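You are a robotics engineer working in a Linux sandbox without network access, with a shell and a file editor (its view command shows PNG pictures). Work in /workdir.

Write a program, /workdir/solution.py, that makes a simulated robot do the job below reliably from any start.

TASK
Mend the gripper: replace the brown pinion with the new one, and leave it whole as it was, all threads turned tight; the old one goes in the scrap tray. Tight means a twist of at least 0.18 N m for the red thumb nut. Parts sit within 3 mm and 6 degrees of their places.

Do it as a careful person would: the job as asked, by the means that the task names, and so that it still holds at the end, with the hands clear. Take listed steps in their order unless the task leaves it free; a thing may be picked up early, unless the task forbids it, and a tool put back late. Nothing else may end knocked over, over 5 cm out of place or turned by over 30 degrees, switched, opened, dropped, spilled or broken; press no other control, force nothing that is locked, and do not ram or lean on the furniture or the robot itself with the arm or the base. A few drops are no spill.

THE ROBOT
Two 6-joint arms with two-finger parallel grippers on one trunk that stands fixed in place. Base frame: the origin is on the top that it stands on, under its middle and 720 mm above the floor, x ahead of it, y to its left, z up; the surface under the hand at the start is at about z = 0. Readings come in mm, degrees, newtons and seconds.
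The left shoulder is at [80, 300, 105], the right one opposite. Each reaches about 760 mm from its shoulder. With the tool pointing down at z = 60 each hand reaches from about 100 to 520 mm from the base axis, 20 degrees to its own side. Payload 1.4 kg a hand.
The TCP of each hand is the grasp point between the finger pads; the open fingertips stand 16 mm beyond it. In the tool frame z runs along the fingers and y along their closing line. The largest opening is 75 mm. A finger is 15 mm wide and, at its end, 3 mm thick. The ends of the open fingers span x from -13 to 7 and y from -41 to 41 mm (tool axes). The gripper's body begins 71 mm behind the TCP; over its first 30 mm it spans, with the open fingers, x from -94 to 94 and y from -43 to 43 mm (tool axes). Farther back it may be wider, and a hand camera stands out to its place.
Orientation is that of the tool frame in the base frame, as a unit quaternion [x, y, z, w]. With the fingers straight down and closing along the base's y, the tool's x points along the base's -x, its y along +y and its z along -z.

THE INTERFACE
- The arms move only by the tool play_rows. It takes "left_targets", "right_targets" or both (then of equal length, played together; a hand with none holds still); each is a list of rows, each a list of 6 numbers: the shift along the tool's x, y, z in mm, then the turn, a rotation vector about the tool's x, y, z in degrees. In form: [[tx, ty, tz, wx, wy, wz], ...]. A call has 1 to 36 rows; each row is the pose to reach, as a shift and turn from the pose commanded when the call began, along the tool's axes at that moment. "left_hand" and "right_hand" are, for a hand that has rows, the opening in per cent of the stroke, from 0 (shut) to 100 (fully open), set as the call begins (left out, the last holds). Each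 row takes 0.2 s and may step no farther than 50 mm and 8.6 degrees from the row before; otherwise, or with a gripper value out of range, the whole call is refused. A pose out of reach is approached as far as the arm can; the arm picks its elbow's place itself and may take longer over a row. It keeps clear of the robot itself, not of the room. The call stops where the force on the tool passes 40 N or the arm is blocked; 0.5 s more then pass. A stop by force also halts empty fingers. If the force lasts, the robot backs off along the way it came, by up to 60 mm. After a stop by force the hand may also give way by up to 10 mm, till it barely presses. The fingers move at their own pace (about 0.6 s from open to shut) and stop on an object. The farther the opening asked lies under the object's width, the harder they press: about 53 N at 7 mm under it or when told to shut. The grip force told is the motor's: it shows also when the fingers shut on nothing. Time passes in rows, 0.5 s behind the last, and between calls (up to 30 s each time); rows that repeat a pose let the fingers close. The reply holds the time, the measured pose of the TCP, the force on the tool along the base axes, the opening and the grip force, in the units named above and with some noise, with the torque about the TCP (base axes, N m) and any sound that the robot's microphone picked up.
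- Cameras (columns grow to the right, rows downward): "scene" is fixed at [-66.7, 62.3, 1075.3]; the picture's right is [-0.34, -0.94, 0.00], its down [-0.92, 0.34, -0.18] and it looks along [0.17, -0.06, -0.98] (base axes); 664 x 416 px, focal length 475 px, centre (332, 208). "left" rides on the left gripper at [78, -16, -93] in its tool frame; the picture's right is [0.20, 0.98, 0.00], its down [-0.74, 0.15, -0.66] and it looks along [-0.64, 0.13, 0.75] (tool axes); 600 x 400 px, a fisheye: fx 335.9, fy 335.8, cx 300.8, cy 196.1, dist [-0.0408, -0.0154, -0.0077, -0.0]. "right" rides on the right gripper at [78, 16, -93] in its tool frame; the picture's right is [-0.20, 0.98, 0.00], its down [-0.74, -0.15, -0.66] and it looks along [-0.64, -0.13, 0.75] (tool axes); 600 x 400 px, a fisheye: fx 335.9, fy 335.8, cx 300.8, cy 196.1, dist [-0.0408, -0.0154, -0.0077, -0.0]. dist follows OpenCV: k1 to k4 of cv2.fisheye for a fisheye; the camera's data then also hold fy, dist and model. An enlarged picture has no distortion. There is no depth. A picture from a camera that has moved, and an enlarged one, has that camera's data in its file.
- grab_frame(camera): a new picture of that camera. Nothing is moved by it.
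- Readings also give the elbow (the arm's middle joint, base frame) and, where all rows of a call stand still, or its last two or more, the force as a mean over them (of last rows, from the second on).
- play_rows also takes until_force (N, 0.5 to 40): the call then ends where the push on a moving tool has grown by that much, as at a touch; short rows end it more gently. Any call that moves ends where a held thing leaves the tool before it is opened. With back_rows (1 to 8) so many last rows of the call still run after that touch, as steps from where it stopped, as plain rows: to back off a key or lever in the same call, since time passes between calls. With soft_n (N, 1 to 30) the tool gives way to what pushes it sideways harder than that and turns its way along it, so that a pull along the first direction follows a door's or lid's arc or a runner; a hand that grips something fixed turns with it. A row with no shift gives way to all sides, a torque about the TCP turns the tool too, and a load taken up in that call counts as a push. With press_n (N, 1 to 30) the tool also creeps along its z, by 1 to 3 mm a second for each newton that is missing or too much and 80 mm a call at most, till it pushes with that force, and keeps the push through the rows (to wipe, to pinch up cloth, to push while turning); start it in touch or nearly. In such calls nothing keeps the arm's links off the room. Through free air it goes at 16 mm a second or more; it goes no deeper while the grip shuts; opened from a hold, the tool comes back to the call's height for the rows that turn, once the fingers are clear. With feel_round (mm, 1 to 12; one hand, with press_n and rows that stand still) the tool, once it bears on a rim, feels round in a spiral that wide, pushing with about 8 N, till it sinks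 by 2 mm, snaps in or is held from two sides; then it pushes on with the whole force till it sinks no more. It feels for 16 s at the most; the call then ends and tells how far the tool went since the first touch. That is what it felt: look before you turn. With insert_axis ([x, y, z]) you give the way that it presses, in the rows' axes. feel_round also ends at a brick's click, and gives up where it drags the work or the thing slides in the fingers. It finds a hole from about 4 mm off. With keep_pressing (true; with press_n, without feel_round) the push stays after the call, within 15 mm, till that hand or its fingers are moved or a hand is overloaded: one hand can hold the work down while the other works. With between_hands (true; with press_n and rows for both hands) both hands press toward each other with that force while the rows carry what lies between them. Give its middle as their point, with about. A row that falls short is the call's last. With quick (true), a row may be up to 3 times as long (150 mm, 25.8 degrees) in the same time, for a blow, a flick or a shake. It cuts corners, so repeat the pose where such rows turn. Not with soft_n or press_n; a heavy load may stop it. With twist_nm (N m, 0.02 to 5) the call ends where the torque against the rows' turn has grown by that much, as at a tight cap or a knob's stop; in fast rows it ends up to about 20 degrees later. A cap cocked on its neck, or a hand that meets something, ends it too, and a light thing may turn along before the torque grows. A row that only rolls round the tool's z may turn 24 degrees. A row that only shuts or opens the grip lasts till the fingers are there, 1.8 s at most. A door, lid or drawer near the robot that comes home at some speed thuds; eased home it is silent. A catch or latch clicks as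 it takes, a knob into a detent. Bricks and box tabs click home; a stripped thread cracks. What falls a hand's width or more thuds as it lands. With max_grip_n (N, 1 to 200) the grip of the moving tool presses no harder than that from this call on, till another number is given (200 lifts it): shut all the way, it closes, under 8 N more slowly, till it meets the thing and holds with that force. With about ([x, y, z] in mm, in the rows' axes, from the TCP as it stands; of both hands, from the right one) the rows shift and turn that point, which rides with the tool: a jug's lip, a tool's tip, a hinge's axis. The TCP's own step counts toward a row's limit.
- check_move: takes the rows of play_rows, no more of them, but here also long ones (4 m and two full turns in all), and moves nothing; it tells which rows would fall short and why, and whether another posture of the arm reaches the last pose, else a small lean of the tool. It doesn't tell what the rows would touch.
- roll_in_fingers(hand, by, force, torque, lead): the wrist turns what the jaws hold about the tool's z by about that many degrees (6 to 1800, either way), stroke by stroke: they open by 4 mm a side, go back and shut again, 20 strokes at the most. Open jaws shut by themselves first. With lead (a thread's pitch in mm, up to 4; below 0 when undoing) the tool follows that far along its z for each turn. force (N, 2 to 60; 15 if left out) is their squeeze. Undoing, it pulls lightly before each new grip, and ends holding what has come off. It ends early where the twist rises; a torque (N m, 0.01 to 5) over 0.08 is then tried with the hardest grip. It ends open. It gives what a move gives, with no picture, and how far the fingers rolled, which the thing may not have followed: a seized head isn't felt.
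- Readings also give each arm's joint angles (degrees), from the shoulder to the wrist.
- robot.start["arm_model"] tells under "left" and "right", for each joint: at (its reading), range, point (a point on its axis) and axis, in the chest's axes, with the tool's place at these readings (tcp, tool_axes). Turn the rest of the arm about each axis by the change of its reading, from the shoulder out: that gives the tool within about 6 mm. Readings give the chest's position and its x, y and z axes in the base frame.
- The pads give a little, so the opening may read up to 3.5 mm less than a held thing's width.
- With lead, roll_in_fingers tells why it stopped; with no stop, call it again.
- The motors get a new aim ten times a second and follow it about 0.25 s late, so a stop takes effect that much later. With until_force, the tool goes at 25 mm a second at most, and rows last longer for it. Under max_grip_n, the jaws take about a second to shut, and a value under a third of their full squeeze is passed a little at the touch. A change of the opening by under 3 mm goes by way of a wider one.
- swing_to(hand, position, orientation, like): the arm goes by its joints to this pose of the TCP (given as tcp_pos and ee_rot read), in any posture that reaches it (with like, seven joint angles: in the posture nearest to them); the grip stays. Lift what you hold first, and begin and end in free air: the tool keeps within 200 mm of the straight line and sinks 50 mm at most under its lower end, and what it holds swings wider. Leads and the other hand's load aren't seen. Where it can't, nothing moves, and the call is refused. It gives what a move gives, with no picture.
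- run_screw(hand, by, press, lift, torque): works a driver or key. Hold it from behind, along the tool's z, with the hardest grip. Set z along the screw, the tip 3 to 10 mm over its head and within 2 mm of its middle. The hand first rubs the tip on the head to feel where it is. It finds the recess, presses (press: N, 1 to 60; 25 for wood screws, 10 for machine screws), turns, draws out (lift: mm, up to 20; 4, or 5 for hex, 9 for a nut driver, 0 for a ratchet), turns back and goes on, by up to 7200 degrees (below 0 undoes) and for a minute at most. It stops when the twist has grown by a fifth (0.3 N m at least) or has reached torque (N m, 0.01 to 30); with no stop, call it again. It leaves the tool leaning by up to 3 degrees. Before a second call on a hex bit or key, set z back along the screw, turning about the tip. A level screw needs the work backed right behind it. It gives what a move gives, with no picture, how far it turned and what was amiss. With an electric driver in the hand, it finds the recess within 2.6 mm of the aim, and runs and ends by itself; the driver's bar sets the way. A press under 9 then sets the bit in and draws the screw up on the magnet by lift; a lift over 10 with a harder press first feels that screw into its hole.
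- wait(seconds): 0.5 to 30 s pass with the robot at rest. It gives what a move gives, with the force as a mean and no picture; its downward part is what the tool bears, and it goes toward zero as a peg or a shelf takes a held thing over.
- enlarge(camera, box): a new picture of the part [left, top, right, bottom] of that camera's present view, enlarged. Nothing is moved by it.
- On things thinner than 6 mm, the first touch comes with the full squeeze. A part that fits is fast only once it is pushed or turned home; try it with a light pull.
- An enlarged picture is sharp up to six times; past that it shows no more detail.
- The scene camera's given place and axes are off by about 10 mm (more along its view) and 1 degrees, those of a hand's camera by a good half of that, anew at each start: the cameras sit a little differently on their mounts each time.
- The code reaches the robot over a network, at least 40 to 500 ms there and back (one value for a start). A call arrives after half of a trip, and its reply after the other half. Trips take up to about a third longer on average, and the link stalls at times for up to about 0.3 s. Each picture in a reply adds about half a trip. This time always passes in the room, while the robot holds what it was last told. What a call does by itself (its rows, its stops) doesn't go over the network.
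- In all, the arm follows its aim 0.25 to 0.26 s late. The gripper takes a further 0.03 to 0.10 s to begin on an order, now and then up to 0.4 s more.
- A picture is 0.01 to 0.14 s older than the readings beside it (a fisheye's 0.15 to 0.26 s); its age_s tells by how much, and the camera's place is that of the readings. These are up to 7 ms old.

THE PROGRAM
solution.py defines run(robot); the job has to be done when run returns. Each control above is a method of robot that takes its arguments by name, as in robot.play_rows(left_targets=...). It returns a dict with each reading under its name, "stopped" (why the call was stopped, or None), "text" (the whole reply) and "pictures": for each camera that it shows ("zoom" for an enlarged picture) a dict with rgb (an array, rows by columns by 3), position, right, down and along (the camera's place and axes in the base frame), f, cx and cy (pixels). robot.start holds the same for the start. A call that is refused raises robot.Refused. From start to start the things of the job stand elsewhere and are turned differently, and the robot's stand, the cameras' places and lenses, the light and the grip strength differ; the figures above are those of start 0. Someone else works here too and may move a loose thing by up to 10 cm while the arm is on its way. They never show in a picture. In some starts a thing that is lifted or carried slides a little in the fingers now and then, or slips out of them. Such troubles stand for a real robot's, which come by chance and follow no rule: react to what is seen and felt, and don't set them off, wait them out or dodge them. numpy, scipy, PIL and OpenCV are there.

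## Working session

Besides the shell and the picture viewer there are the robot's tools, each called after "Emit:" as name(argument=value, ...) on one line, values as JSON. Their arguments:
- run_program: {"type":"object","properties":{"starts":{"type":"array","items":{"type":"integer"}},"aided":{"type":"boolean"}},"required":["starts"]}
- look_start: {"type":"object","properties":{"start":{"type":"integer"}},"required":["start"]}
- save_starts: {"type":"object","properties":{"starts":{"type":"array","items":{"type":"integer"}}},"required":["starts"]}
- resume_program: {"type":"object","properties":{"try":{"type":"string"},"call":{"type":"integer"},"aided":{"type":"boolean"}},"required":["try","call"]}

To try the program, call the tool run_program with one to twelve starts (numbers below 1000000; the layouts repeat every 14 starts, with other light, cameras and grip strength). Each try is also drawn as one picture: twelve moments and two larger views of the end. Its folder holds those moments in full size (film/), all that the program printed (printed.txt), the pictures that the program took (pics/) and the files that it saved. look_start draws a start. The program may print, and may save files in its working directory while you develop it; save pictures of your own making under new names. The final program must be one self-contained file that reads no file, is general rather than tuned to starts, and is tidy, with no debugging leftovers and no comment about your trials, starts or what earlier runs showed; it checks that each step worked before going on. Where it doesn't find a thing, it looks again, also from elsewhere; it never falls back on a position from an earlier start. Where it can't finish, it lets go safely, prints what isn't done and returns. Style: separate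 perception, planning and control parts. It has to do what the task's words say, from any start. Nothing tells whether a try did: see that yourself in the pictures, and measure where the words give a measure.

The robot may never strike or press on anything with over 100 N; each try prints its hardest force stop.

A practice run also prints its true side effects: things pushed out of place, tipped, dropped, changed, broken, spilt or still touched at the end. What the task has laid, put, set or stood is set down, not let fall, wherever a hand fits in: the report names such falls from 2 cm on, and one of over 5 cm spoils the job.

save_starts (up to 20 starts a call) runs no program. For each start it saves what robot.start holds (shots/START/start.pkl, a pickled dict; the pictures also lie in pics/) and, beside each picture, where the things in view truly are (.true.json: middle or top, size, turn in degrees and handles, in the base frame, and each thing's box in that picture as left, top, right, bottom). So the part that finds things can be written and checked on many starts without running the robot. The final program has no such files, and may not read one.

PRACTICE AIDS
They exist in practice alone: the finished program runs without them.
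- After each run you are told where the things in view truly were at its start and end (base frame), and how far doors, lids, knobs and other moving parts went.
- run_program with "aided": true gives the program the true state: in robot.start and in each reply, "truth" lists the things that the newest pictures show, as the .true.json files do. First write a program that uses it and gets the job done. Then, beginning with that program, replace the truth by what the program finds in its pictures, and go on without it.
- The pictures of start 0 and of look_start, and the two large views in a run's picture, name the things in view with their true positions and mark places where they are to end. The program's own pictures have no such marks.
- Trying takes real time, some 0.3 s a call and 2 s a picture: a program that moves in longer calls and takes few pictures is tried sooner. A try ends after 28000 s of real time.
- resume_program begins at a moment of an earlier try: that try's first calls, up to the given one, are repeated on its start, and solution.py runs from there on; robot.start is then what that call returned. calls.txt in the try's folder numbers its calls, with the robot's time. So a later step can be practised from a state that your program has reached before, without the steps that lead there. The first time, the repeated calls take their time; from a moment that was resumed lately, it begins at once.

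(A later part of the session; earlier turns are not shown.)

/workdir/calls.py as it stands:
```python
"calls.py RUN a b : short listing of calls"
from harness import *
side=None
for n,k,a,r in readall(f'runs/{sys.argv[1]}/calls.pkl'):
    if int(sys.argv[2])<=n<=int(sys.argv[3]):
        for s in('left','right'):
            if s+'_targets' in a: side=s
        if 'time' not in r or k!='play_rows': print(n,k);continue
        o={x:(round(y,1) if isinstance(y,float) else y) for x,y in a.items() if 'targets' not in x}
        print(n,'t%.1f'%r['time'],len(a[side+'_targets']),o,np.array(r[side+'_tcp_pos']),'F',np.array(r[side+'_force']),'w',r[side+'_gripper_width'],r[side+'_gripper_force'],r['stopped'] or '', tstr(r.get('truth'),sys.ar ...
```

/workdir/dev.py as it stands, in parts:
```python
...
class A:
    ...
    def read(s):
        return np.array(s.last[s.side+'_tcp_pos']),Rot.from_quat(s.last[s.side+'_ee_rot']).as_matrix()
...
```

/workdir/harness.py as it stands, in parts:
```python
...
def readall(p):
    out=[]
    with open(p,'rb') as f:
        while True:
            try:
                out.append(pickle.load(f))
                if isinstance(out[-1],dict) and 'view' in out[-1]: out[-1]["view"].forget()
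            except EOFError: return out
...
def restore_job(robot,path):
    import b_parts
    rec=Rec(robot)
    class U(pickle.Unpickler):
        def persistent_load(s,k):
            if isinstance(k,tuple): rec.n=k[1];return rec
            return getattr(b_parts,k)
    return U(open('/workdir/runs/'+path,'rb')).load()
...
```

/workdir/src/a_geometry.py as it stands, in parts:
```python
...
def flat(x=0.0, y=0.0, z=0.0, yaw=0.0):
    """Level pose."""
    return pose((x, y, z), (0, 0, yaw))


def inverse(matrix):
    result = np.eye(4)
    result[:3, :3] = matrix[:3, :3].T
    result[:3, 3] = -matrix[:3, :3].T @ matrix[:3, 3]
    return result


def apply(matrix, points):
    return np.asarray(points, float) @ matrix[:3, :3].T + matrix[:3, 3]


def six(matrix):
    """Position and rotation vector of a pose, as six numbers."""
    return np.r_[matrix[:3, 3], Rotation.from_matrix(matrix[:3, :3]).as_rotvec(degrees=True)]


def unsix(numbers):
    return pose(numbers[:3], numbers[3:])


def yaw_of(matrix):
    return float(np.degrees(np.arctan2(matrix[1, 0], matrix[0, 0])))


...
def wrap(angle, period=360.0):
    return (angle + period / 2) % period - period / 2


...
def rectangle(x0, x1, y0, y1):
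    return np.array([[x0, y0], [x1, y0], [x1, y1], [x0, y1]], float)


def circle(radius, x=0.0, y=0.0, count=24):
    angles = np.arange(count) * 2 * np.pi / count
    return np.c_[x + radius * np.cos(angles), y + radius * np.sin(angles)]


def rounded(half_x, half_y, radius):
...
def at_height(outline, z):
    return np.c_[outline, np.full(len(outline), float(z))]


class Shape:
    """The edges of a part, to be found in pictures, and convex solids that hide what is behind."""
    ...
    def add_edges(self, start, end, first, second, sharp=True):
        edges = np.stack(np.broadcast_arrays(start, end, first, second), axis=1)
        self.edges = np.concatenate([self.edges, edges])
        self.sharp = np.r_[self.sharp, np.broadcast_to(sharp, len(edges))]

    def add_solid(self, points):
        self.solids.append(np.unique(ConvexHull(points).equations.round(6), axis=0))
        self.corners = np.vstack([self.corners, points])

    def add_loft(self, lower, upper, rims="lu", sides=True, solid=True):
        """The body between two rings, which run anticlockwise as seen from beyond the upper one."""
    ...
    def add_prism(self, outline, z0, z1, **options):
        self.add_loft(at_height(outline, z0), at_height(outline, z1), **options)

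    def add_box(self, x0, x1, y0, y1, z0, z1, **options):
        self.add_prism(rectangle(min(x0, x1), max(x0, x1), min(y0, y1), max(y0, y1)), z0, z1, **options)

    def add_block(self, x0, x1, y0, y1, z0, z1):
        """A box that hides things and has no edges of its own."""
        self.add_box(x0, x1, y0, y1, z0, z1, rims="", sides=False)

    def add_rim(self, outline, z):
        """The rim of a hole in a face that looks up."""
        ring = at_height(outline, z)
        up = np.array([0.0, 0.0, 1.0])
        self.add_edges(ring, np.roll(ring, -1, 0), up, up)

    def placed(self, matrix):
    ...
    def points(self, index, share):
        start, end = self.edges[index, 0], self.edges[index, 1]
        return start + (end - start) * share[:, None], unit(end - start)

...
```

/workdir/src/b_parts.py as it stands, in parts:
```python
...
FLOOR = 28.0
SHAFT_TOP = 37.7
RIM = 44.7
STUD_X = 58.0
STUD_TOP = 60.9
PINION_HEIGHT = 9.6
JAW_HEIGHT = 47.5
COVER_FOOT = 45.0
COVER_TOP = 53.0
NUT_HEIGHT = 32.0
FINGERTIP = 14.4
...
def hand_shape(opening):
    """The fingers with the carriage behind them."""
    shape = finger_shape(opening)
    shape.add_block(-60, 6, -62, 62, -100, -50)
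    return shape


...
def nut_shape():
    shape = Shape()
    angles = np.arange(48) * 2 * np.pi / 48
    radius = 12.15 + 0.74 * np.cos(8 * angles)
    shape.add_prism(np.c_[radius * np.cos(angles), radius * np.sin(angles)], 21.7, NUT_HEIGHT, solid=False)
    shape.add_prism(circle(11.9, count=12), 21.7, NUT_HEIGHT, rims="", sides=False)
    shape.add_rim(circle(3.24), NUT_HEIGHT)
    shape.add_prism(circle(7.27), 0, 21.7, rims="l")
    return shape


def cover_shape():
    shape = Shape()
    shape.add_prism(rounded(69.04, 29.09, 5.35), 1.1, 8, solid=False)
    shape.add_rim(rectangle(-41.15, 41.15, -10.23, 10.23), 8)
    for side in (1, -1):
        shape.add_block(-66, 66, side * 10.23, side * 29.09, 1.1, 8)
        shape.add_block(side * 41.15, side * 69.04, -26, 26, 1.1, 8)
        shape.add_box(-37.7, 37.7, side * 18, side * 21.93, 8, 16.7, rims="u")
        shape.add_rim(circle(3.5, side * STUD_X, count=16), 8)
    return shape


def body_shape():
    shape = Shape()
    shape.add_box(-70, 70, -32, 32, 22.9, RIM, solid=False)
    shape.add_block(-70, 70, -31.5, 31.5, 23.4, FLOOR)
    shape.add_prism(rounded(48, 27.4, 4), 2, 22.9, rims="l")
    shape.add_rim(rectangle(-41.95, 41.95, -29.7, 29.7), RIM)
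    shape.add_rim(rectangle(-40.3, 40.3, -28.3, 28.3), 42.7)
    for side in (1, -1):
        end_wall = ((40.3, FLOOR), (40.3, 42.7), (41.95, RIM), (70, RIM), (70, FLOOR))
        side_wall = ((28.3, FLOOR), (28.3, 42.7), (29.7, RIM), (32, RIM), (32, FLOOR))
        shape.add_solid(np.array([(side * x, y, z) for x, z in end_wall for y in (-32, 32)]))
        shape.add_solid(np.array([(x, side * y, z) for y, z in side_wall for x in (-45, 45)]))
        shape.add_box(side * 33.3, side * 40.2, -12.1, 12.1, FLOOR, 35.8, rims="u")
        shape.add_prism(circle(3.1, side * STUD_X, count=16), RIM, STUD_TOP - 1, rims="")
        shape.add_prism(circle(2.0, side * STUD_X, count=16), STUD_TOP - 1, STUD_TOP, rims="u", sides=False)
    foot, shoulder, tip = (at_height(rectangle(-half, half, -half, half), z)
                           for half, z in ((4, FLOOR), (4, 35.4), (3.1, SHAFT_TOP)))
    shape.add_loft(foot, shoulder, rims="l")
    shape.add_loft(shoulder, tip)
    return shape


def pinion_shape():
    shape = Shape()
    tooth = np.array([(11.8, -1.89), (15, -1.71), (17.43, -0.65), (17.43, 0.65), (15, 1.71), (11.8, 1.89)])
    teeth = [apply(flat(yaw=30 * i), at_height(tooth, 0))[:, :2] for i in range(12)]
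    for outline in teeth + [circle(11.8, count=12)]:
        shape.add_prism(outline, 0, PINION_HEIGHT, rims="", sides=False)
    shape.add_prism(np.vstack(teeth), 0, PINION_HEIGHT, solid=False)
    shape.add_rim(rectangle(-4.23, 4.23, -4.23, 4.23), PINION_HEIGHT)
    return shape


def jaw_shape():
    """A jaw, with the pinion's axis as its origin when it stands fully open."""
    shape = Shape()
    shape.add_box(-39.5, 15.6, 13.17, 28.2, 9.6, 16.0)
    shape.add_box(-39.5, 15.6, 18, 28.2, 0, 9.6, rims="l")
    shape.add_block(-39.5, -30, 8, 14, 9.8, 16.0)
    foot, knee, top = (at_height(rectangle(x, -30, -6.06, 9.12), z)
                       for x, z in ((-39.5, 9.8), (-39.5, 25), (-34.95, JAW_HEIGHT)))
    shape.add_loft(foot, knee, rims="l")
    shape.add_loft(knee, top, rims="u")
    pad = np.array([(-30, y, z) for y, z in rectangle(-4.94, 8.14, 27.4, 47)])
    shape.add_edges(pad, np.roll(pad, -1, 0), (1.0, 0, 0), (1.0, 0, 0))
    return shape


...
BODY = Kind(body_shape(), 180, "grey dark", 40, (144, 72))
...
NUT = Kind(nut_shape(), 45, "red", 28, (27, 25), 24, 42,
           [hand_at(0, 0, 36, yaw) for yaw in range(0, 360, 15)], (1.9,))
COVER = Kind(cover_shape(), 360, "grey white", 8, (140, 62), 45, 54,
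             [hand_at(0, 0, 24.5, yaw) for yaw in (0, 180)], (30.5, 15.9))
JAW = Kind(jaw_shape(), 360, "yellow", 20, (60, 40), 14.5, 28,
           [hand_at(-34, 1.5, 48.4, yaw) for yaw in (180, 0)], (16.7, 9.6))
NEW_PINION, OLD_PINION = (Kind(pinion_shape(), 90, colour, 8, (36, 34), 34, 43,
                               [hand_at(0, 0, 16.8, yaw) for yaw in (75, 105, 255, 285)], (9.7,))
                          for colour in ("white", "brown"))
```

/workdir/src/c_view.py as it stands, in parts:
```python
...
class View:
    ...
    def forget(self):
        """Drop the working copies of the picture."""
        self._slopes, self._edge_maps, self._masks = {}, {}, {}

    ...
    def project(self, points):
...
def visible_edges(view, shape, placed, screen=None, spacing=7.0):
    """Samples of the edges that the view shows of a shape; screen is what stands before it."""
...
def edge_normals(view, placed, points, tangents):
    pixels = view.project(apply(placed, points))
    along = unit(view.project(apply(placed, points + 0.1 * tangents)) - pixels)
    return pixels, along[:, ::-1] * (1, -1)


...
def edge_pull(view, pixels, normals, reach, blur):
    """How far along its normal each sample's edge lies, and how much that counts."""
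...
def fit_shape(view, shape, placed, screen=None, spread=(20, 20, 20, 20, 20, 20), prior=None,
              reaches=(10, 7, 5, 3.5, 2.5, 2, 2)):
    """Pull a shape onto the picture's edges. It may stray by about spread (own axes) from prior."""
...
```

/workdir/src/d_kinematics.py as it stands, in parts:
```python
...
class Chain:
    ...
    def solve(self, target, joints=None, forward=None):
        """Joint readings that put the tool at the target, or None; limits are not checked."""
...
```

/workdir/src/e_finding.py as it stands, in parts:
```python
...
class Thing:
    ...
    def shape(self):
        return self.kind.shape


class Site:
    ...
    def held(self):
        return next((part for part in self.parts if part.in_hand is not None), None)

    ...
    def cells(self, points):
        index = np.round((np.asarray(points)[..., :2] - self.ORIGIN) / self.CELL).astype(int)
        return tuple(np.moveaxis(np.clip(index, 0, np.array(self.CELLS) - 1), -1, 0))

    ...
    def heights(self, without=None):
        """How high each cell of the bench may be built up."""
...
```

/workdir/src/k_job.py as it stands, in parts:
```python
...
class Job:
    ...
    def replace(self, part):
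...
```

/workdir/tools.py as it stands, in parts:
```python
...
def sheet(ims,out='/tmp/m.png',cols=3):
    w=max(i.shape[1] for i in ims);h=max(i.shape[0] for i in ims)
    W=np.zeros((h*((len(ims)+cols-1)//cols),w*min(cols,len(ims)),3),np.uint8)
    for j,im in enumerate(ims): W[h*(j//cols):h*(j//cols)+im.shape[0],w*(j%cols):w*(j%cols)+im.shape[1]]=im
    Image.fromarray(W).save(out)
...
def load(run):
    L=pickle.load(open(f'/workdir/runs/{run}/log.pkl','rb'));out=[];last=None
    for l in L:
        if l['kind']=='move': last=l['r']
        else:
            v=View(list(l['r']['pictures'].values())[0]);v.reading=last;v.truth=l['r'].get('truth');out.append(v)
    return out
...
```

```bash
cd /workdir; cat > t23.py <<'E'
"collect views of the gripper at all stages, with the parts' poses"
from harness import *
from tools import *
import k_job,glob
from b_parts import *
out=[]
for run in sorted(glob.glob('runs/025_*')):
    by={}
    for d in readall(run+'/views.pkl'): by.setdefault(d['n'],[]).append(d)
    sts=sorted(int(p.split('/st')[-1][:-4]) for p in glob.glob(run+'/st*.pkl'))
    stop=min([int(l.split('#')[1].split()[0]) for a,l in zip(open(run+'/log.txt'),list(open(run+'/log.txt'))[1:]) if a.startswith('!!') and 'fingers shut' not in a and 'out of reach)' not in a]+[9999])
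    for a,b in zip(sts,sts[1:]+[9999]):
        if b>stop: break
        job=restore_job(type('R',(),{'start':{},'Refused':Exception})(),run[5:]+'/st%d.pkl'%a);site=job.site
        c=[n for n in by if a<n<=b and by[n][0]['kind']=='close gripper' and by[n][0]['items'][0][1] is not None]
        if a==0: c=c[-3:]
        else: c=c[:1]
        for n in c:
            d=by[n][0];held=[x for m in by if a<m<=n+1 for x in by[m] if x['kind'].startswith('held')]
            scr=hand_shape(d['w']).placed(inverse(d['mount']))
            if held and d['w']<47 and site.old.done: scr=scr+held[-1]['items'][0][0].placed(held[-1]['items'][0][1])
            parts=[(p.name,p.seat,p.fitted) for p in site.parts if p.fitted is not None]
            out.append(dict(run=run,n=n,view=d['view'],T=d['items'][0][1],scr=scr,parts=parts,camera=d['camera']))
    print(run,len(out))
pickle.dump(out,open('/tmp/gv.pkl','wb'))
import collections;print(collections.Counter(len(o['parts']) for o in out))
E
python t23.py
```

```text
runs/025_start14 16
runs/025_start17 32
runs/025_start18 47
runs/025_start19 62
runs/025_start20 76
runs/025_start21 91
runs/025_start22 104
runs/025_start23 118
runs/025_start24 133
runs/025_start25 148
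runs/025_start27 154
runs/025_start40 171
Counter({6: 53, 4: 22, 3: 22, 2: 22, 1: 22, 5: 19, 0: 11})
```

```bash
cd /workdir; cat > t24.py <<'E'
from harness import *
from tools import *
from b_parts import *
obs=pickle.load(open('/tmp/gv.pkl','rb'))
def body(P):
    s=Shape();RIM=P['rim']
    s.add_box(-P['bx'],P['bx'],-P['by'],P['by'],P['bz'],RIM,solid=False);s.add_block(-70,70,-31.5,31.5,23.4,28)
    s.add_prism(rounded(P['mx'],P['my'],4),P['mz'],P['bz'],rims='l')
    s.add_rim(rectangle(-P['px'],P['px'],-P['py'],P['py']),RIM);s.add_rim(rectangle(-P['wx'],P['wx'],-P['wy'],P['wy']),P['wz'])
    for side in(1,-1):
        s.add_solid(np.array([(side*x,y,z) for x,z in((P['wx'],28),(P['wx'],P['wz']),(P['px'],RIM),(P['bx'],RIM),(P['bx'],28)) for y in(-P['by'],P['by'])]))
        s.add_solid(np.array([(x,side*y,z) for y,z in((P['wy'],28),(P['wy'],P['wz']),(P['py'],RIM),(P['by'],RIM),(P['by'],28)) for x in(-45,45)]))
        s.add_box(side*P['kx'],side*(P['wx']-.1),-P['ky'],P['ky'],28,P['kz'],rims='u')
        s.add_prism(circle(P['sr'],side*58,count=16),RIM,P['st']-1,rims='')
        s.add_prism(circle(P['sr2'],side*58,count=16),P['st']-1,P['st'],rims='u',sides=False)
    a,b,c=(at_height(rectangle(-h,h,-h,h),z) for h,z in((P['q0'],P['floor']),(P['q0'],P['qk']),(P['q1'],P['qz'])))
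    s.add_loft(a,b,rims='l');s.add_loft(b,c);return s
def nut(P):
    s=Shape();an=np.arange(48)*2*np.pi/48;r=P['nr']+P['na']*np.cos(8*an)
    s.add_prism(np.c_[r*np.cos(an),r*np.sin(an)],P['nk'],P['nh'],solid=False);s.add_prism(circle(11.9,count=12),P['nk'],P['nh'],rims='',sides=False)
    s.add_rim(circle(P['ni']),P['nh']);s.add_prism(circle(P['ns']),P['n0'],P['nk'],rims='l');return s
def cover(P):
    s=Shape();s.add_prism(rounded(P['cx'],P['cy'],P['cr']),P['c0'],P['c1'],solid=False);s.add_rim(rectangle(-P['ox'],P['ox'],-P['oy'],P['oy']),P['c1'])
    for side in(1,-1):
        s.add_block(-66,66,side*P['oy'],side*P['cy'],P['c0'],P['c1']);s.add_block(side*P['ox'],side*P['cx'],-26,26,P['c0'],P['c1'])
        s.add_box(-P['rx'],P['rx'],side*P['ri'],side*P['ro'],P['c1'],P['rz'],rims='u');s.add_rim(circle(P['hr'],side*P['hx'],count=16),P['c1'])
    return s
def pin(P):
    s=Shape();t=np.array([(P['r0'],-P['w0']),(15,-P['w1']),(P['r2'],-P['w2']),(P['r2'],P['w2']),(15,P['w1']),(P['r0'],P['w0'])])
    T=[apply(flat(yaw=30*i),at_height(t,0))[:,:2] for i in range(12)]
    for o in T+[circle(11.8,count=12)]: s.add_prism(o,0,P['ph'],rims='',sides=False)
    s.add_prism(np.vstack(T),0,P['ph'],solid=False);s.add_rim(rectangle(-P['pq'],P['pq'],-P['pq'],P['pq']),P['ph']);return s
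def jaw(P):
    s=Shape();s.add_box(P['x0'],P['x1'],P['y0'],P['y1'],P['zf'],P['zt']);s.add_box(P['x0'],P['x1'],18,P['y1'],0,P['zf'],rims='l');s.add_block(P['x0'],-30,8,14,P['zf']+.2,P['zt'])
    a,b,c=(at_height(rectangle(x,P['ui'],P['ya'],P['yb']),z) for x,z in((P['x0'],P['zf']+.2),(P['x0'],P['zk']),(P['xt'],P['zz'])))
    s.add_loft(a,b,rims='l');s.add_loft(b,c,rims='u')
    pad=np.array([(P['ui'],y,z) for y,z in rectangle(P['pa'],P['pb'],P['p0'],P['p1'])]);s.add_edges(pad,np.roll(pad,-1,0),(1.,0,0),(1.,0,0));return s
G={'body':(body,dict(rim=44.7,bx=70,by=32,bz=22.9,mx=48,my=27.4,mz=2,px=41.95,py=29.7,wx=40.3,wy=28.3,wz=42.7,kx=33.3,ky=12.1,kz=35.8,sr=3.1,sr2=2,st=60.9,q0=4,floor=28,qk=35.4,q1=3.1,qz=37.7)),
 'nut':(nut,dict(nr=12.15,na=.74,nk=21.7,nh=32,ni=3.24,ns=7.27,n0=0)),
 'cover':(cover,dict(cx=69.04,cy=29.09,cr=5.35,c0=1.1,c1=8,ox=41.15,oy=10.23,rx=37.7,ri=18,ro=21.93,rz=16.7,hr=3.5,hx=58)),
 'pinion':(pin,dict(r0=11.8,w0=1.89,w1=1.71,r2=17.43,w2=.65,ph=9.6,pq=4.23)),
 'jaw':(jaw,dict(x0=-39.5,x1=15.6,y0=13.17,y1=28.2,zf=9.6,zt=16,ui=-30,ya=-6.06,yb=9.12,zk=25,xt=-34.95,zz=47.5,pa=-4.94,pb=8.14,p0=27.4,p1=47))}
P={k:float(v) for _,d in G.values() for k,v in d.items()};P0=dict(P);names=list(P);owner={k:g for g,(_,d) in G.items() for k in d}
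sd0=np.array([{'hx':.2,'st':.3,'nh':.3,'n0':.3,'floor':.3}.get(k,1.5) for k in names])
kind=lambda n:n.split()[-1]
for o in obs:
    o['L']=[[kind(n),s,np.r_[0,0,wrap(yaw_of(inverse(s)@f),{'nut':45,'pinion':90}.get(kind(n),360)) if kind(n) in('nut','pinion') else 0]] for n,s,f in o['parts']]
PR={'nut':(.15,.15,30),'pinion':(.2,.2,10),'cover':(.3,.3,.3),'jaw':(.8,.25,.4)}
nud=[unsix(r*.01) for r in np.eye(6)]
def work(a):
    o,reach=a;v=o['view'];T=o['T']
    items=[('body',np.eye(4))]+[(k,s@flat(*x[:2],0,x[2])) for k,s,x in o['L']]
    A=sum((S[k].placed(M) for k,M in items[1:]),S['body']);ends=np.cumsum([0]+[len(S[k].edges) for k,_ in items])
    idx,sh,p,t=visible_edges(v,A,T,o['scr'],6.0);px,nm=edge_normals(v,T,p,t);off,w0=edge_pull(v,px,nm,reach,1.2)
    D=len(names);n=6+3*len(o['L']);J=np.zeros((len(p),D+n));d=lambda q,m:((v.project(apply(T,q))-px[m])*nm[m]).sum(1)/.01
    for i in range(6): J[:,D+i]=d(apply(nud[i],p),slice(None))
    for j,(k,M) in enumerate(items):
        m=(idx>=ends[j])&(idx<ends[j+1])
        if not m.any(): continue
        for i,name in enumerate(names):
            if owner[name]==k: J[m,i]=d(apply(M,Sd[name].points(idx[m]-ends[j],sh[m])[0]),m)
        if j:
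            for i,q in enumerate((0,1,5)): J[m,D+3+3*j+i]=d(apply(M@nud[q]@inverse(M),p[m]),m)
    K=np.r_[[1e-3]*6,[1/s**2 for k,_,_ in o['L'] for s in PR[k]]];st=np.r_[[0]*6,[x[i]*(i<2 or k in('cover','jaw')) for k,_,x in o['L'] for i in range(3)]]
    x=np.zeros(n);Jl=J[:,D:]
    for _ in range(4):
        w=w0/(1+((off-Jl@x)/(.35*reach))**2)/25;Hl=Jl.T@(Jl*w[:,None])+np.diag(K);x=np.linalg.solve(Hl,Jl.T@(w*off)-K*st)
    B=Jl.T@(J[:,:D]*w[:,None]);C=np.linalg.solve(Hl,B);v.forget()
    return J[:,:D].T@(J[:,:D]*w[:,None])-B.T@C,J[:,:D].T@(w*(off-Jl@x)),x,C,w0.mean()
import multiprocessing as mp
for it,reach in enumerate((5,5,4,4,3,3,3,2.5,2.5,2,2,2)):
    S={g:f(P) for g,(f,_) in G.items()};Sd={k:G[owner[k]][0]({**P,k:P[k]+.01}) for k in names}
    def wi(i): return work((obs[i],reach))
    with mp.Pool(os.cpu_count()) as pool: R=pool.map(wi,range(len(obs)))
    H=sum(r[0] for r in R)+np.diag(1/sd0**2);dx=np.linalg.solve(H,sum(r[1] for r in R)-np.array([P[k]-P0[k] for k in names])/sd0**2)*1.3*(it>0)
    for k,e in zip(names,dx): P[k]+=e
    for o,r in zip(obs,R):
        x=r[2]-r[3]@dx;o['T']=o['T']@unsix(x[:6])
        for j,l in enumerate(o['L']): l[2]=l[2]+x[6+3*j:9+3*j]
    print(reach,'score %.3f'%np.mean([r[4] for r in R]),'step %.2f'%np.abs(dx).max(),flush=True)
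sd=np.sqrt(np.diag(np.linalg.inv(H)))
for g in G: print(g,' '.join('%s=%.2f(%+.2f±%.2f)'%(k,P[k],P[k]-P0[k],s) for k,s in zip(names,sd) if owner[k]==g))
pickle.dump((P,obs),open('/tmp/gv_fit.pkl','wb'))
E
nproc; time python t24.py
```

```text
2
5 score 0.814 step 0.00
5 score 0.839 step 0.65
4 score 0.838 step 0.15
4 score 0.838 step 0.08
3 score 0.816 step 0.28
3 score 0.815 step 0.10
3 score 0.815 step 0.07
2.5 score 0.796 step 0.14
2.5 score 0.794 step 0.04
2 score 0.781 step 0.06
2 score 0.779 step 0.04
2 score 0.779 step 0.04
body rim=44.94(+0.24±0.13) bx=70.10(+0.10±0.05) by=32.05(+0.05±0.03) bz=22.88(-0.02±0.19) mx=48.02(+0.02±0.75) my=27.78(+0.38±0.26) mz=2.00(-0.00±0.92) px=42.00(+0.05±0.04) py=29.80(+0.10±0.03) wx=40.40(+0.10±0.04) wy=28.39(+0.09±0.03) wz=42.88(+0.18±0.14) kx=33.61(+0.31±0.07) ky=12.24(+0.14±0.09) kz=35.26(-0.54±0.22) sr=3.06(-0.04±0.06) sr2=1.98(-0.02±0.06) st=61.01(+0.11±0.17) q0=3.97(-0.03±0.25) floor=28.00(-0.00±0.30) qk=35.54(+0.14±0.84) q1=3.06(-0.04±0.04) qz=37.96(+0.26±0.17)
nut nr=12.18(+0.03±0.03) na=0.76(+0.02±0.03) nk=21.25(-0.45±0.17) nh=31.79(-0.21±0.14) ni=3.32(+0.08±0.05) ns=7.41(+0.14±0.07) n0=0.07(+0.07±0.20)
cover cx=69.08(+0.04±0.05) cy=29.03(-0.06±0.03) cr=5.20(-0.15±0.16) c0=0.39(-0.71±0.18) c1=7.61(-0.39±0.14) ox=41.27(+0.12±0.06) oy=10.41(+0.18±0.02) rx=37.86(+0.16±0.08) ri=17.89(-0.11±0.03) ro=21.98(+0.05±0.03) rz=16.23(-0.47±0.15) hr=3.70(+0.20±0.08) hx=58.03(+0.03±0.10)
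pinion r0=11.77(-0.03±0.04) w0=1.89(+0.00±0.04) w1=1.67(-0.04±0.03) r2=17.38(-0.05±0.05) w2=0.64(-0.01±0.05) ph=9.70(+0.10±0.13) pq=4.32(+0.09±0.03)
jaw x0=-39.74(-0.24±0.09) x1=15.30(-0.30±0.08) y0=13.22(+0.05±0.04) y1=28.09(-0.11±0.06) zf=10.32(+0.72±0.17) zt=16.24(+0.24±0.18) ui=-30.13(-0.13±0.06) ya=-6.03(+0.03±0.04) yb=9.08(-0.04±0.05) zk=24.37(-0.63±0.64) xt=-34.81(+0.14±0.07) zz=47.84(+0.34±0.15) pa=-5.05(-0.11±0.08) pb=8.14(-0.00±0.08) p0=27.78(+0.38±0.20) p1=47.56(+0.56±0.19)
real	0m46.929s
user	1m11.666s
sys	0m15.245s
```

```bash
cd /workdir; cp -r src /tmp/src_025; cat /tmp/ed.py; python - <<'E'
import sys;sys.path.insert(0,'/tmp')
from ed import *
f='src/b_parts.py'
s=open(f).read()
for a,b in [("SHAFT_TOP = 37.7","SHAFT_TOP = 38.0"),("RIM = 44.7","RIM = 44.95"),("STUD_TOP = 60.9","STUD_TOP = 61.0"),("PINION_HEIGHT = 9.6","PINION_HEIGHT = 9.7"),("JAW_HEIGHT = 47.5","JAW_HEIGHT = 47.85"),("NUT_HEIGHT = 32.0","NUT_HEIGHT = 31.8"),
("12.15 + 0.74 *","12.18 + 0.76 *"),("circle(3.24)","circle(3.32)"),("circle(7.27), 0, 21.7","circle(7.41), 0, 21.25"),("21.7, NUT_HEIGHT","21.25, NUT_HEIGHT"),
("rounded(69.04, 29.09, 5.35), 1.1, 8,","rounded(69.08, 29.03, 5.2), 0.4, 7.6,"),("rectangle(-41.15, 41.15, -10.23, 10.23), 8)","rectangle(-41.27, 41.27, -10.41, 10.41), 7.6)"),
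("side * 10.23, side * 29.09, 1.1, 8)","side * 10.41, side * 29.03, 0.4, 7.6)"),("side * 41.15, side * 69.04, -26, 26, 1.1, 8)","side * 41.27, side * 69.08, -26, 26, 0.4, 7.6)"),
("-37.7, 37.7, side * 18, side * 21.93, 8, 16.7","-37.86, 37.86, side * 17.89, side * 21.98, 7.6, 16.23"),("circle(3.5, side * STUD_X, count=16), 8)","circle(3.7, side * STUD_X, count=16), 7.6)"),
("add_box(-70, 70, -32, 32, 22.9","add_box(-70.1, 70.1, -32.05, 32.05, 22.9"),("rounded(48, 27.4, 4)","rounded(48, 27.8, 4)"),("-41.95, 41.95, -29.7, 29.7","-42, 42, -29.8, 29.8"),("rectangle(-40.3, 40.3, -28.3, 28.3), 42.7","rectangle(-40.4, 40.4, -28.4, 28.4), 42.9"),
("((40.3, FLOOR), (40.3, 42.7), (41.95, RIM), (70, RIM), (70, FLOOR))","((40.4, FLOOR), (40.4, 42.9), (42, RIM), (70.1, RIM), (70.1, FLOOR))"),("((28.3, FLOOR), (28.3, 42.7), (29.7, RIM), (32, RIM), (32, FLOOR))","((28.4, FLOOR), (28.4, 42.9), (29.8, RIM), (32.05, RIM), (32.05, FLOOR))"),
("for y in (-32, 32)]","for y in (-32.05, 32.05)]"),("side * 33.3, side * 40.2, -12.1, 12.1, FLOOR, 35.8","side * 33.6, side * 40.3, -12.25, 12.25, FLOOR, 35.3"),("circle(3.1, side","circle(3.05, side"),("(4, 35.4), (3.1, SHAFT_TOP)","(4, 35.5), (3.06, SHAFT_TOP)"),
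("(15, -1.71), (17.43, -0.65), (17.43, 0.65), (15, 1.71)","(15, -1.67), (17.38, -0.64), (17.38, 0.64), (15, 1.67)"),("-4.23, 4.23, -4.23, 4.23","-4.32, 4.32, -4.32, 4.32"),
("add_box(-39.5, 15.6, 13.17, 28.2, 9.6, 16.0)","add_box(-39.75, 15.3, 13.22, 28.1, 10.3, 16.25)"),("add_box(-39.5, 15.6, 18, 28.2, 0, 9.6,","add_box(-39.75, 15.3, 18, 28.1, 0, 10.3,"),("add_block(-39.5, -30, 8, 14, 9.8, 16.0)","add_block(-39.75, -30.1, 8, 14, 10.5, 16.25)"),
("rectangle(x, -30, -6.06, 9.12)","rectangle(x, -30.13, -6.03, 9.08)"),("((-39.5, 9.8), (-39.5, 25), (-34.95, JAW_HEIGHT))","((-39.75, 10.5), (-39.75, 24.4), (-34.8, JAW_HEIGHT))"),("(-30, y, z) for y, z in rectangle(-4.94, 8.14, 27.4, 47)","(-30.13, y, z) for y, z in rectangle(-5.05, 8.14, 27.8, 47.55)")]:
    assert a in s,a
    s=s.replace(a,b)
open(f,'w').write(s)
E
cat > t25.py <<'E'
"loose and seated fits of the top part, against the body tracked without it"
from harness import *
from tools import *
from b_parts import *
import collections
P,obs=pickle.load(open('/tmp/gv_fit.pkl','rb'));K={'nut':NUT,'cover':COVER,'jaw':JAW,'pinion':NEW_PINION};D=collections.defaultdict(list)
for o in obs:
    if not o['L']: continue
    v=o['view'];items=[(k,s@flat(*x[:2],0,x[2]),s) for k,s,x in o['L']];k,M,seat=items[-1]
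    A=sum((K[a].shape.placed(b) for a,b,_ in items[:-1]),BODY.shape);T=o['T']
    T=fit_shape(v,A,T,o['scr']+K[k].shape.placed(T@M),(2,2,1,.4,.4,2),reaches=(5,3.5,2.5,2,2)).placed;scr=o['scr']+A.placed(T)
    f=fit_shape(v,K[k].shape,T@M,scr,(2,2,3,2,2,8));g=fit_shape(v,K[k].shape,f.placed,scr,(2,2,.02,.02,.02,8),T@M,(3,2,2))
    up=T@flat(z=-3)@M;h=fit_shape(v,K[k].shape,f.placed,scr,(2,2,.02,.02,.02,8),up,(5,3,2,2))
    if f.count>40: D[k].append(np.r_[six(inverse(T@seat)@f.placed)[:5],f.score,g.score-f.score,np.linalg.norm(six(inverse(T@seat)@g.placed)[:2]),h.score-f.score,np.linalg.norm(six(inverse(T@seat)@h.placed)[:2])])
    v.forget()
for k,x in D.items():
    x=np.array(x);print(k,len(x));print('  mean',x.mean(0));print('  sd  ',x.std(0));print('  min ',x.min(0));print('  max ',x.max(0))
E
python t25.py
```

```text
def sub(path,old,new,cnt=1):
    path='/workdir/src/'+path
    s=open(path).read(); assert old in s,(path,old); open(path,'w').write(s.replace(old,new,cnt))
def between(path,a,b,new):
    path='/workdir/src/'+path
    s=open(path).read(); i=s.index(a); j=s.index(b,i) if b else len(s); open(path,'w').write(s[:i]+new+s[j:])
nut 63
  mean [-0.12 -0.03 -0.14 -0.03  0.06  0.92 -0.    0.11 -0.16  2.33]
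  sd   [0.2  0.19 0.34 0.19 0.19 0.03 0.01 0.08 0.09 0.87]
  min  [-0.86 -0.61 -1.11 -0.54 -0.32  0.86 -0.04  0.   -0.45  0.32]
  max  [ 0.21  0.37  0.64  0.5   0.47  0.98  0.03  0.42 -0.02  3.77]
cover 22
  mean [-0.01 -0.01  0.16  0.05  0.    0.85 -0.01  0.31 -0.37  1.01]
  sd   [0.26 0.28 0.25 0.5  0.09 0.07 0.02 0.16 0.06 0.61]
  min  [-0.63 -0.47 -0.3  -1.5  -0.23  0.69 -0.06  0.04 -0.44  0.24]
  max  [ 0.47  0.66  0.67  0.91  0.17  0.93  0.03  0.65 -0.21  2.25]
jaw 44
  mean [ 0.01 -0.09  0.07 -0.13  0.03  0.86 -0.01  0.48 -0.2   1.26]
  sd   [0.5  0.27 0.31 0.24 0.14 0.06 0.02 0.24 0.06 0.72]
  min  [-0.95 -0.68 -0.52 -0.64 -0.29  0.72 -0.06  0.11 -0.37  0.09]
  max  [ 1.01  0.34  0.83  0.67  0.31  0.98  0.02  1.11 -0.1   2.95]
pinion 20
  mean [ 0.02 -0.03 -0.07 -0.01  0.02  0.84 -0.01  0.18 -0.03  1.54]
  sd   [0.13 0.25 0.43 0.18 0.18 0.04 0.02 0.09 0.05 0.46]
  min  [-0.28 -0.5  -0.83 -0.5  -0.37  0.78 -0.05  0.03 -0.14  0.61]
  max  [0.27 0.31 0.64 0.21 0.39 0.91 0.04 0.33 0.04 2.19]
```

```bash
cd /workdir; cat > moved.py <<'E'
"moved.py RUN..: when things that aren't being handled moved"
from harness import *
for run in sys.argv[1:]:
    last={};out=[]
    for n,k,a,r in readall(f'runs/{run}/calls.pkl'):
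        for t in r.get('truth') or []:
            if t['name'] in('leaflet','scrap tray','gripper body'):
                v=np.r_[t['centre'],t['yaw'],t['tilt']];l=last.setdefault(t['name'],v)
                if np.abs(v-l)[:3].max()>=3 or abs((v[3]-l[3]+180)%360-180)>=3 or abs(v[4]-l[4])>=3: out.append('#%d %s %s'%(n,t['name'][:4],(v-l).astype(int).tolist()));last[t['name']]=v
    print(run,'; '.join(out)[:900])
E
python moved.py $(cd runs; ls -d 025_*); grep -n "route: best\|out of reach)" runs/025_start{14,17,18,19,20,21,22,24,40}/log.txt | cut -c1-150 | awk -F: '{c[$1]++; if (c[$1]<7) print}'
```

```text
025_start14 #96 grip [1, -3, 0, 3, 0]; #567 grip [-2, -2, 0, -3, 0]; #581 grip [-2, -3, 0, -2, 0]
025_start17 #679 grip [-4, 1, 0, -1, 0]
025_start18 #354 leaf [-25, -342, 0, 9, 0]; #355 leaf [-34, -66, 0, 14, 0]; #356 leaf [4, -3, 0, 0, 0]; #373 leaf [3, 2, 0, -1, 0]; #375 leaf [3, 2, 0, -1, 0]; #380 leaf [0, -3, 0, 1, 0]; #405 leaf [6, 10, 0, -3, 0]; #649 grip [-3, 1, 0, 2, 0]
025_start19 #104 grip [-3, -1, 0, 3, 0]
025_start20 #111 grip [-1, 1, 0, 3, 0]; #126 grip [-1, 3, 0, 4, 0]; #628 grip [1, -1, 0, -3, 0]; #756 grip [1, -3, 1, -2, 2]; #886 grip [2, -1, -1, -3, -2]; #965 grip [0, -3, 1, -1, 2]
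025_start21 #481 leaf [4, 2, 0, -1, 0]; #483 leaf [3, 0, 0, 0, 0]; #485 leaf [6, 1, 0, -1, 0]; #765 grip [-2, 1, 0, -3, 0]; #774 grip [-2, 0, 0, -3, 0]; #795 grip [-7, 1, 0, -7, 0]
025_start22 #595 grip [3, 0, 0, -3, 0]
025_start23 #775 grip [-113, -43, 2, 168, 7]; #776 grip [1, -1, -2, 3, -7]; #779 grip [5, 7, 0, -7, 0]; #780 grip [2, 0, 2, 0, 3]; #781 grip [-2, 0, -2, 0, -3]
025_start24 #72 grip [0, 3, 0, 2, 0]; #586 grip [3, 1, 0, -1, 0]
025_start25 #107 grip [1, 2, 0, 3, 0]
025_start27 #202 grip [0, 0, 0, 3, 0]
025_start40 #62 grip [3, 1, 2, 1, 5]; #63 grip [-3, -1, -2, 0, -5]; #110 grip [3, 2, 0, 3, 0]; #138 grip [2, 3, 0, 4, 0]; #152 grip [1, 2, 0, 3, 0]; #165 grip [2, 3, 0, 5, 0]; #178 grip [1, 3, 0, 3, 0]; #191 grip [2, 3, 0, 5, 0]; #1006 grip [-9, -15, 0, -21, 0]
runs/025_start18/log.txt:204:   route: best room -35
runs/025_start18/log.txt:206:   route: best room -35
runs/025_start18/log.txt:213:!! setback put in the new pinion | the arm stopped (out of reach) | body 215,-350,31 y-116; pini 235,-560,5 y-5; jaw 276,
runs/025_start20/log.txt:175:   route: best room -60
runs/025_start20/log.txt:178:   route: best room -73
runs/025_start20/log.txt:185:   route: best room 4
runs/025_start20/log.txt:187:   route: best room 4
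runs/025_start20/log.txt:255:   route: best room -66
runs/025_start20/log.txt:257:   route: best room -66
runs/025_start22/log.txt:191:   route: best room -98
runs/025_start22/log.txt:193:   route: best room -98
runs/025_start22/log.txt:201:   route: best room -93
```

```bash
cd /workdir; sed -n 198,222p runs/025_start18/log.txt | cut -c1-220; python calls.py 025_start18 344 362 leaflet; ls runs/025_start18/film; cat runs/025_start18/printed.txt | tail -5
```

```text
  #338 held brown pinion s0.68 n537 [ 0.02  0.03 -0.09  0.1  -0.01  0.01]
   touch at 1.8 doubt 4.1 [0.  2.1 3.7]
  #350 close brown pinion s0.70 n400 [-0.05 -0.44  2.33 -0.53  0.42  0.06]
   colour 0.91
== #350 t671 real924 cpu37 mem200 put in the new pinion | body 215,-350,31 y-116; pini 235,-560,5 y-5; jaw 276,-156,24 y-105; jaw 227,-475,24 y174; cove 124,-520,8 y106; nut 215,-210,16 y-124; nut 291,-417,16 y-101; pini
   #351 check_move None ['every row is in reach']
   route: best room -35
   #352 check_move None ['every row is in reach']
   route: best room -35
   #356 play_rows None ['the right forearm leant on something, up to 22 N']
  #357 close new pinion s0.12 n40 [ 4.32 -0.64 -0.77  0.01  0.03 -9.  ]
   colour 0.00
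   #359 check_move None ['right hand would fall short: row 2 (row 2: joint 4 at its end (1 is at the shoulder); short by 6.0 mm and 1.0 degrees; no clear posture reaches the last pose from here; it does with the tool tur
   #360 check_move None ['every row is in reach']
   #361 play_rows None ['right hand out of reach, approached as far as the arm can: row 8 (row 8: joint 4 at its end (1 is at the shoulder); short by 8.0 mm and 1.0 degrees)', 'the right forearm leant on something, up to
!! setback put in the new pinion | the arm stopped (out of reach) | body 215,-350,31 y-116; pini 235,-560,5 y-5; jaw 276,-156,24 y-105; jaw 227,-475,24 y174; cove 124,-520,8 y106; nut 215,-210,16 y-124; nut 291,-417,16 y
== #361 t690 real943 cpu39 mem200 put in the new pinion | body 215,-350,31 y-116; pini 235,-560,5 y-5; jaw 276,-156,24 y-105; jaw 227,-475,24 y174; cove 124,-520,8 y106; nut 215,-210,16 y-124; nut 291,-417,16 y-101; tray
   #362 check_move None ['every row is in reach']
  #364 close new pinion s0.85 n304 [ 0.89 -1.12  0.72  0.17 -0.26 29.05]
   colour 0.88
   surprise 1
== #364 t692 real947 cpu39 mem200 put in the new pinion | body 215,-350,31 y-116; pini 235,-560,5 y-5; jaw 276,-156,24 y-105; jaw 227,-475,24 y174; cove 124,-520,8 y106; nut 215,-210,16 y-124; nut 291,-417,16 y-101; tray
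   #365 check_move None ['every row is in reach']
   #366 check_move None ['every row is in reach']
  #369 close new pinion s0.85 n399 [0.17 0.14 0.14 0.02 0.09 0.09]
344 t663.0 3 {} [117.9  79.6  23.8] F [0.  2.1 3.7] w 33.0 35.0  
345 t664.5 3 {'max_grip_n': 40, 'right_hand': 54.7} [119.5  79.1  24.1] F [-0.4 -1.4  1.1] w 41.1 0.1  
346 t666.0 3 {} [119.1  79.2  28.4] F [-0.9 -1.8 -1.9] w 41.1 0.1  
347 t667.9 5 {} [119.3  78.3  36.9] F [ 0.  -0.2 -1.7] w 41.1 0.1  
348 t669.1 2 {} [118.3  77.2  53.4] F [ 0.3 -3.  -3.1] w 41.1 0.1  
349 t670.9 4 {} [118.5  77.3  67.1] F [-0.2  3.7 -1.7] w 41.1 0.1  
350 enlarge
351 check_move
352 check_move
353 t675.5 4 {'right_hand': 57.3} [120.   78.6 143.4] F [-2.1 -6.1 -4.9] w 43.1 0.1  
354 t681.4 25 {} [ 315.6 -481.9  146.3] F [ 2.9 -0.6  0.9] w 42.9 0.0  leaf 426,-753,133 y-71
355 t683.2 5 {} [ 236.7 -559.1  148.5] F [ 2.9 -3.   1.9] w 42.9 0.1  leaf 392,-819,133 y-57
356 t685.1 5 {} [ 265.6 -592.   100.9] F [-0.7  6.  12.7] w 42.2 0.0  leaf 396,-822,133 y-57
357 enlarge
358 grab_frame
359 check_move
360 check_move
361 t690.1 9 {} [ 160.9 -454.4  185.7] F [ 2.5 -2.4  2.5] w 43.1 0.0  leaf 396,-822,133 y-57
362 check_move
00_0s.png
01_49s.png
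02_86s.png
03_145s.png
04_238s.png
05_339s.png
06_529s.png
07_690s.png
08_849s.png
09_1049s.png
10_1227s.png
11_1436s.png
The gripper is mended, and the brown pinion is in the scrap tray.
```

View /workdir/runs/025_start18/film.png

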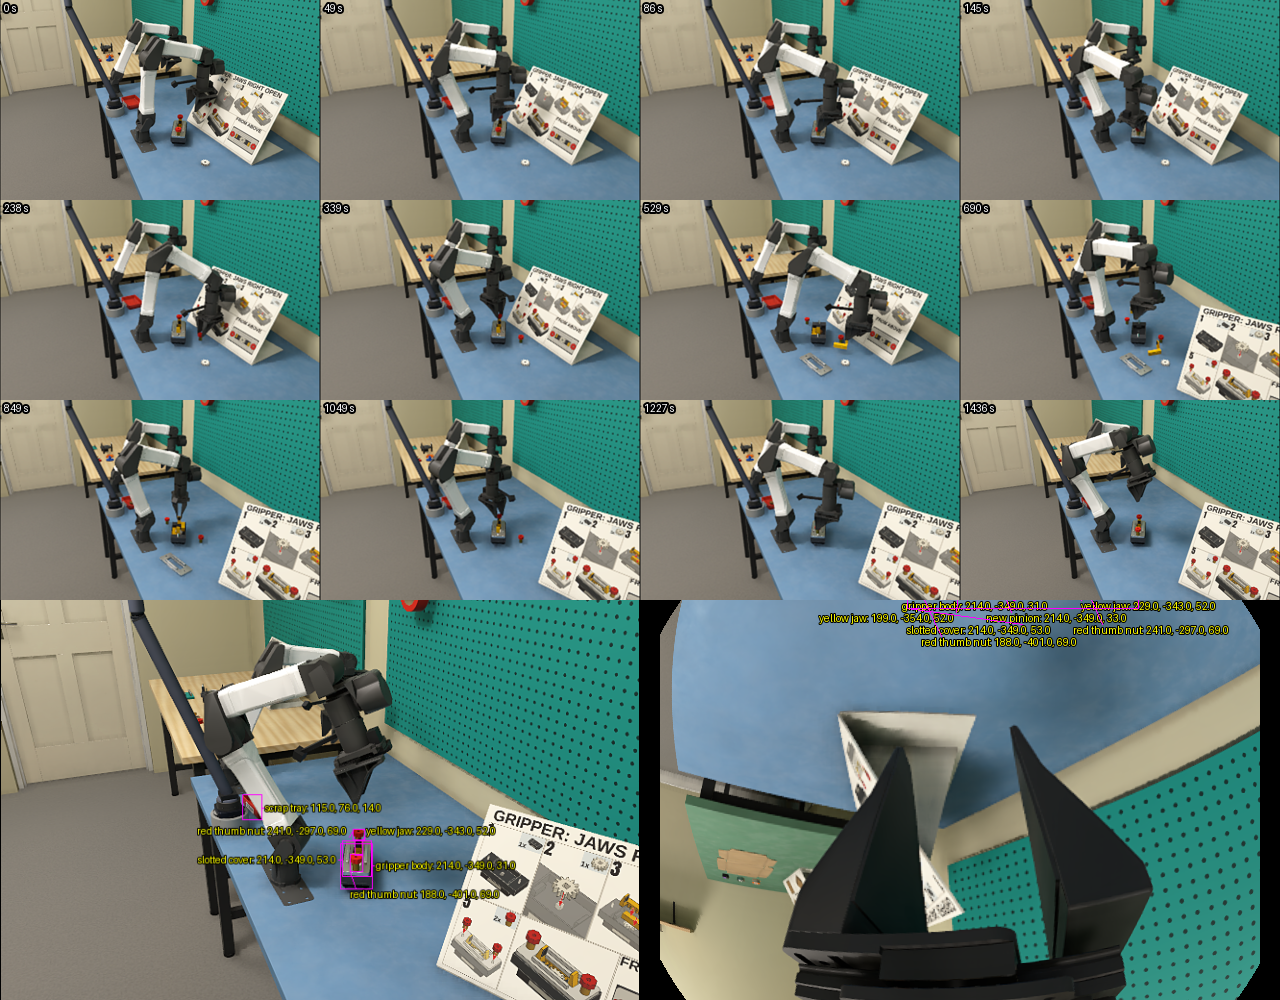

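```bash
cd /workdir; cat > t26.py <<'E'
from harness import *
from tools import *
import k_job,glob
R=type('R',(),{'start':{},'Refused':Exception})()
ims=[]
for run in sorted(glob.glob('runs/025_*')):
    n=sorted(int(p.split('/st')[-1][:-4]) for p in glob.glob(run+'/st*.pkl'))[1]
    job=restore_job(R,run[5:]+'/st%d.pkl'%n);s=job.site
    L=[t for _,_,_,r in readall(run+'/calls.pkl')[:60] for t in r.get('truth') or [] if t['name']=='leaflet'][0]
    print(run,L['centre'],L['size'],L['yaw'])
    h=job.main.planner.heights();im=cv2.applyColorMap(np.clip(h/270*255,0,255).astype(np.uint8),cv2.COLORMAP_VIRIDIS)[...,::-1].copy();im[h==0]=(255,255,255)
    P=apply(flat(*L['centre'][:2],0,L['yaw']),at_height(rectangle(-210,210,-96.5,96.5),0))
    cv2.polylines(im,[np.stack(s.cells(P)[::-1],1).astype(np.int32)],True,(255,0,0),1)
    im=im[30:230][::-1,::-1].copy();cv2.putText(im,run[-2:],(4,14),0,.5,(255,0,0),1);ims.append(im)
sheet(ims,cols=3)
E
python t26.py
```

```text
runs/025_start14 [486.0, -97.0, 133.0] [420.0, 193.0, 265.0] -103.0
runs/025_start17 [535.0, -217.0, 133.0] [420.0, 193.0, 265.0] -89.0
runs/025_start18 [451.0, -411.0, 133.0] [420.0, 193.0, 265.0] -80.0
runs/025_start19 [519.0, 277.0, 133.0] [420.0, 193.0, 265.0] -90.0
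runs/025_start20 [397.0, -228.0, 133.0] [420.0, 193.0, 265.0] -90.0
runs/025_start21 [472.0, 328.0, 133.0] [420.0, 193.0, 265.0] -81.0
runs/025_start22 [482.0, -109.0, 133.0] [420.0, 193.0, 265.0] -104.0
runs/025_start23 [419.0, -292.0, 133.0] [420.0, 193.0, 265.0] -83.0
runs/025_start24 [381.0, -438.0, 133.0] [420.0, 193.0, 265.0] -104.0
runs/025_start25 [430.0, 294.0, 133.0] [420.0, 193.0, 265.0] -69.0
runs/025_start27 [501.0, 312.0, 133.0] [420.0, 193.0, 265.0] -97.0
runs/025_start40 [487.0, 369.0, 133.0] [420.0, 193.0, 265.0] -104.0
```

View /tmp/m.png

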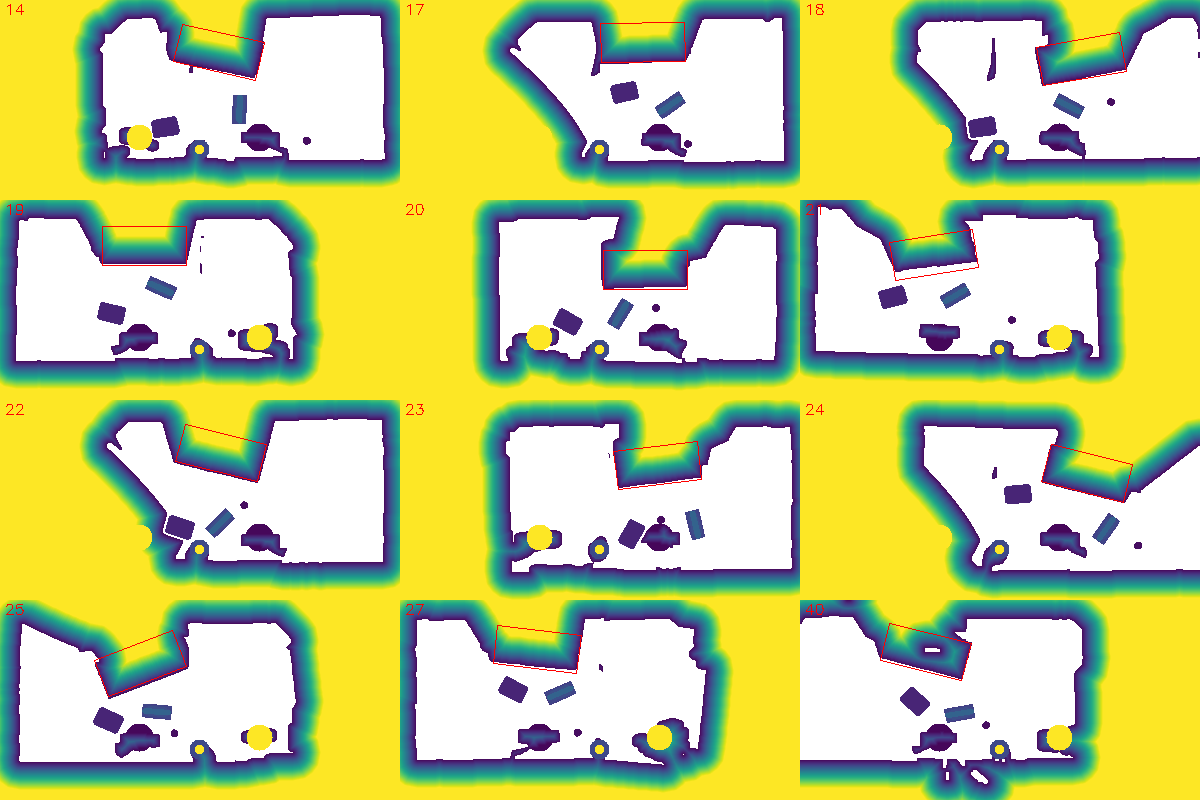

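```bash
cd /workdir; cat > t27.py <<'E'
from harness import *
from tools import *
import k_job,glob
R=type('R',(),{'start':{},'Refused':Exception})()
ims=[]
for run,ks in(('runs/025_start20',(0,3)),('runs/025_start21',(0,2))):
    n=sorted(int(p.split('/st')[-1][:-4]) for p in glob.glob(run+'/st*.pkl'))[1]
    job=restore_job(R,run[5:]+'/st%d.pkl'%n);s=job.site
    L=[t for _,_,_,r in readall(run+'/calls.pkl')[:60] for t in r.get('truth') or [] if t['name']=='leaflet'][0]
    T=flat(*L['centre'][:2],0,L['yaw']+90)
    for k in ks:
        g=job.main.sights[k];im=g.view.rgb.copy()
        for x in np.linspace(-210,210,22):
            for p,c in(((-96.5,x,0),(255,0,0)),((96.5,x,0),(0,255,0)),((43,x,265),(255,0,255))):
                q=apply(inverse(g.camera)@T,p);u=g.view.project(q)
                if q[2]>0: cv2.circle(im,tuple(int(v) for v in u),2,c,-1)
        for t in np.linspace(0,1,12):
            for y in(-210,210):
                q=apply(inverse(g.camera)@T,(-96.5+139.5*t,y,265*t));u=g.view.project(q)
                if q[2]>0: cv2.circle(im,tuple(int(v) for v in u),2,(255,255,0),-1)
        ims.append(im)
sheet(ims,cols=2)
E
python t27.py
```

```text
(no output)
```

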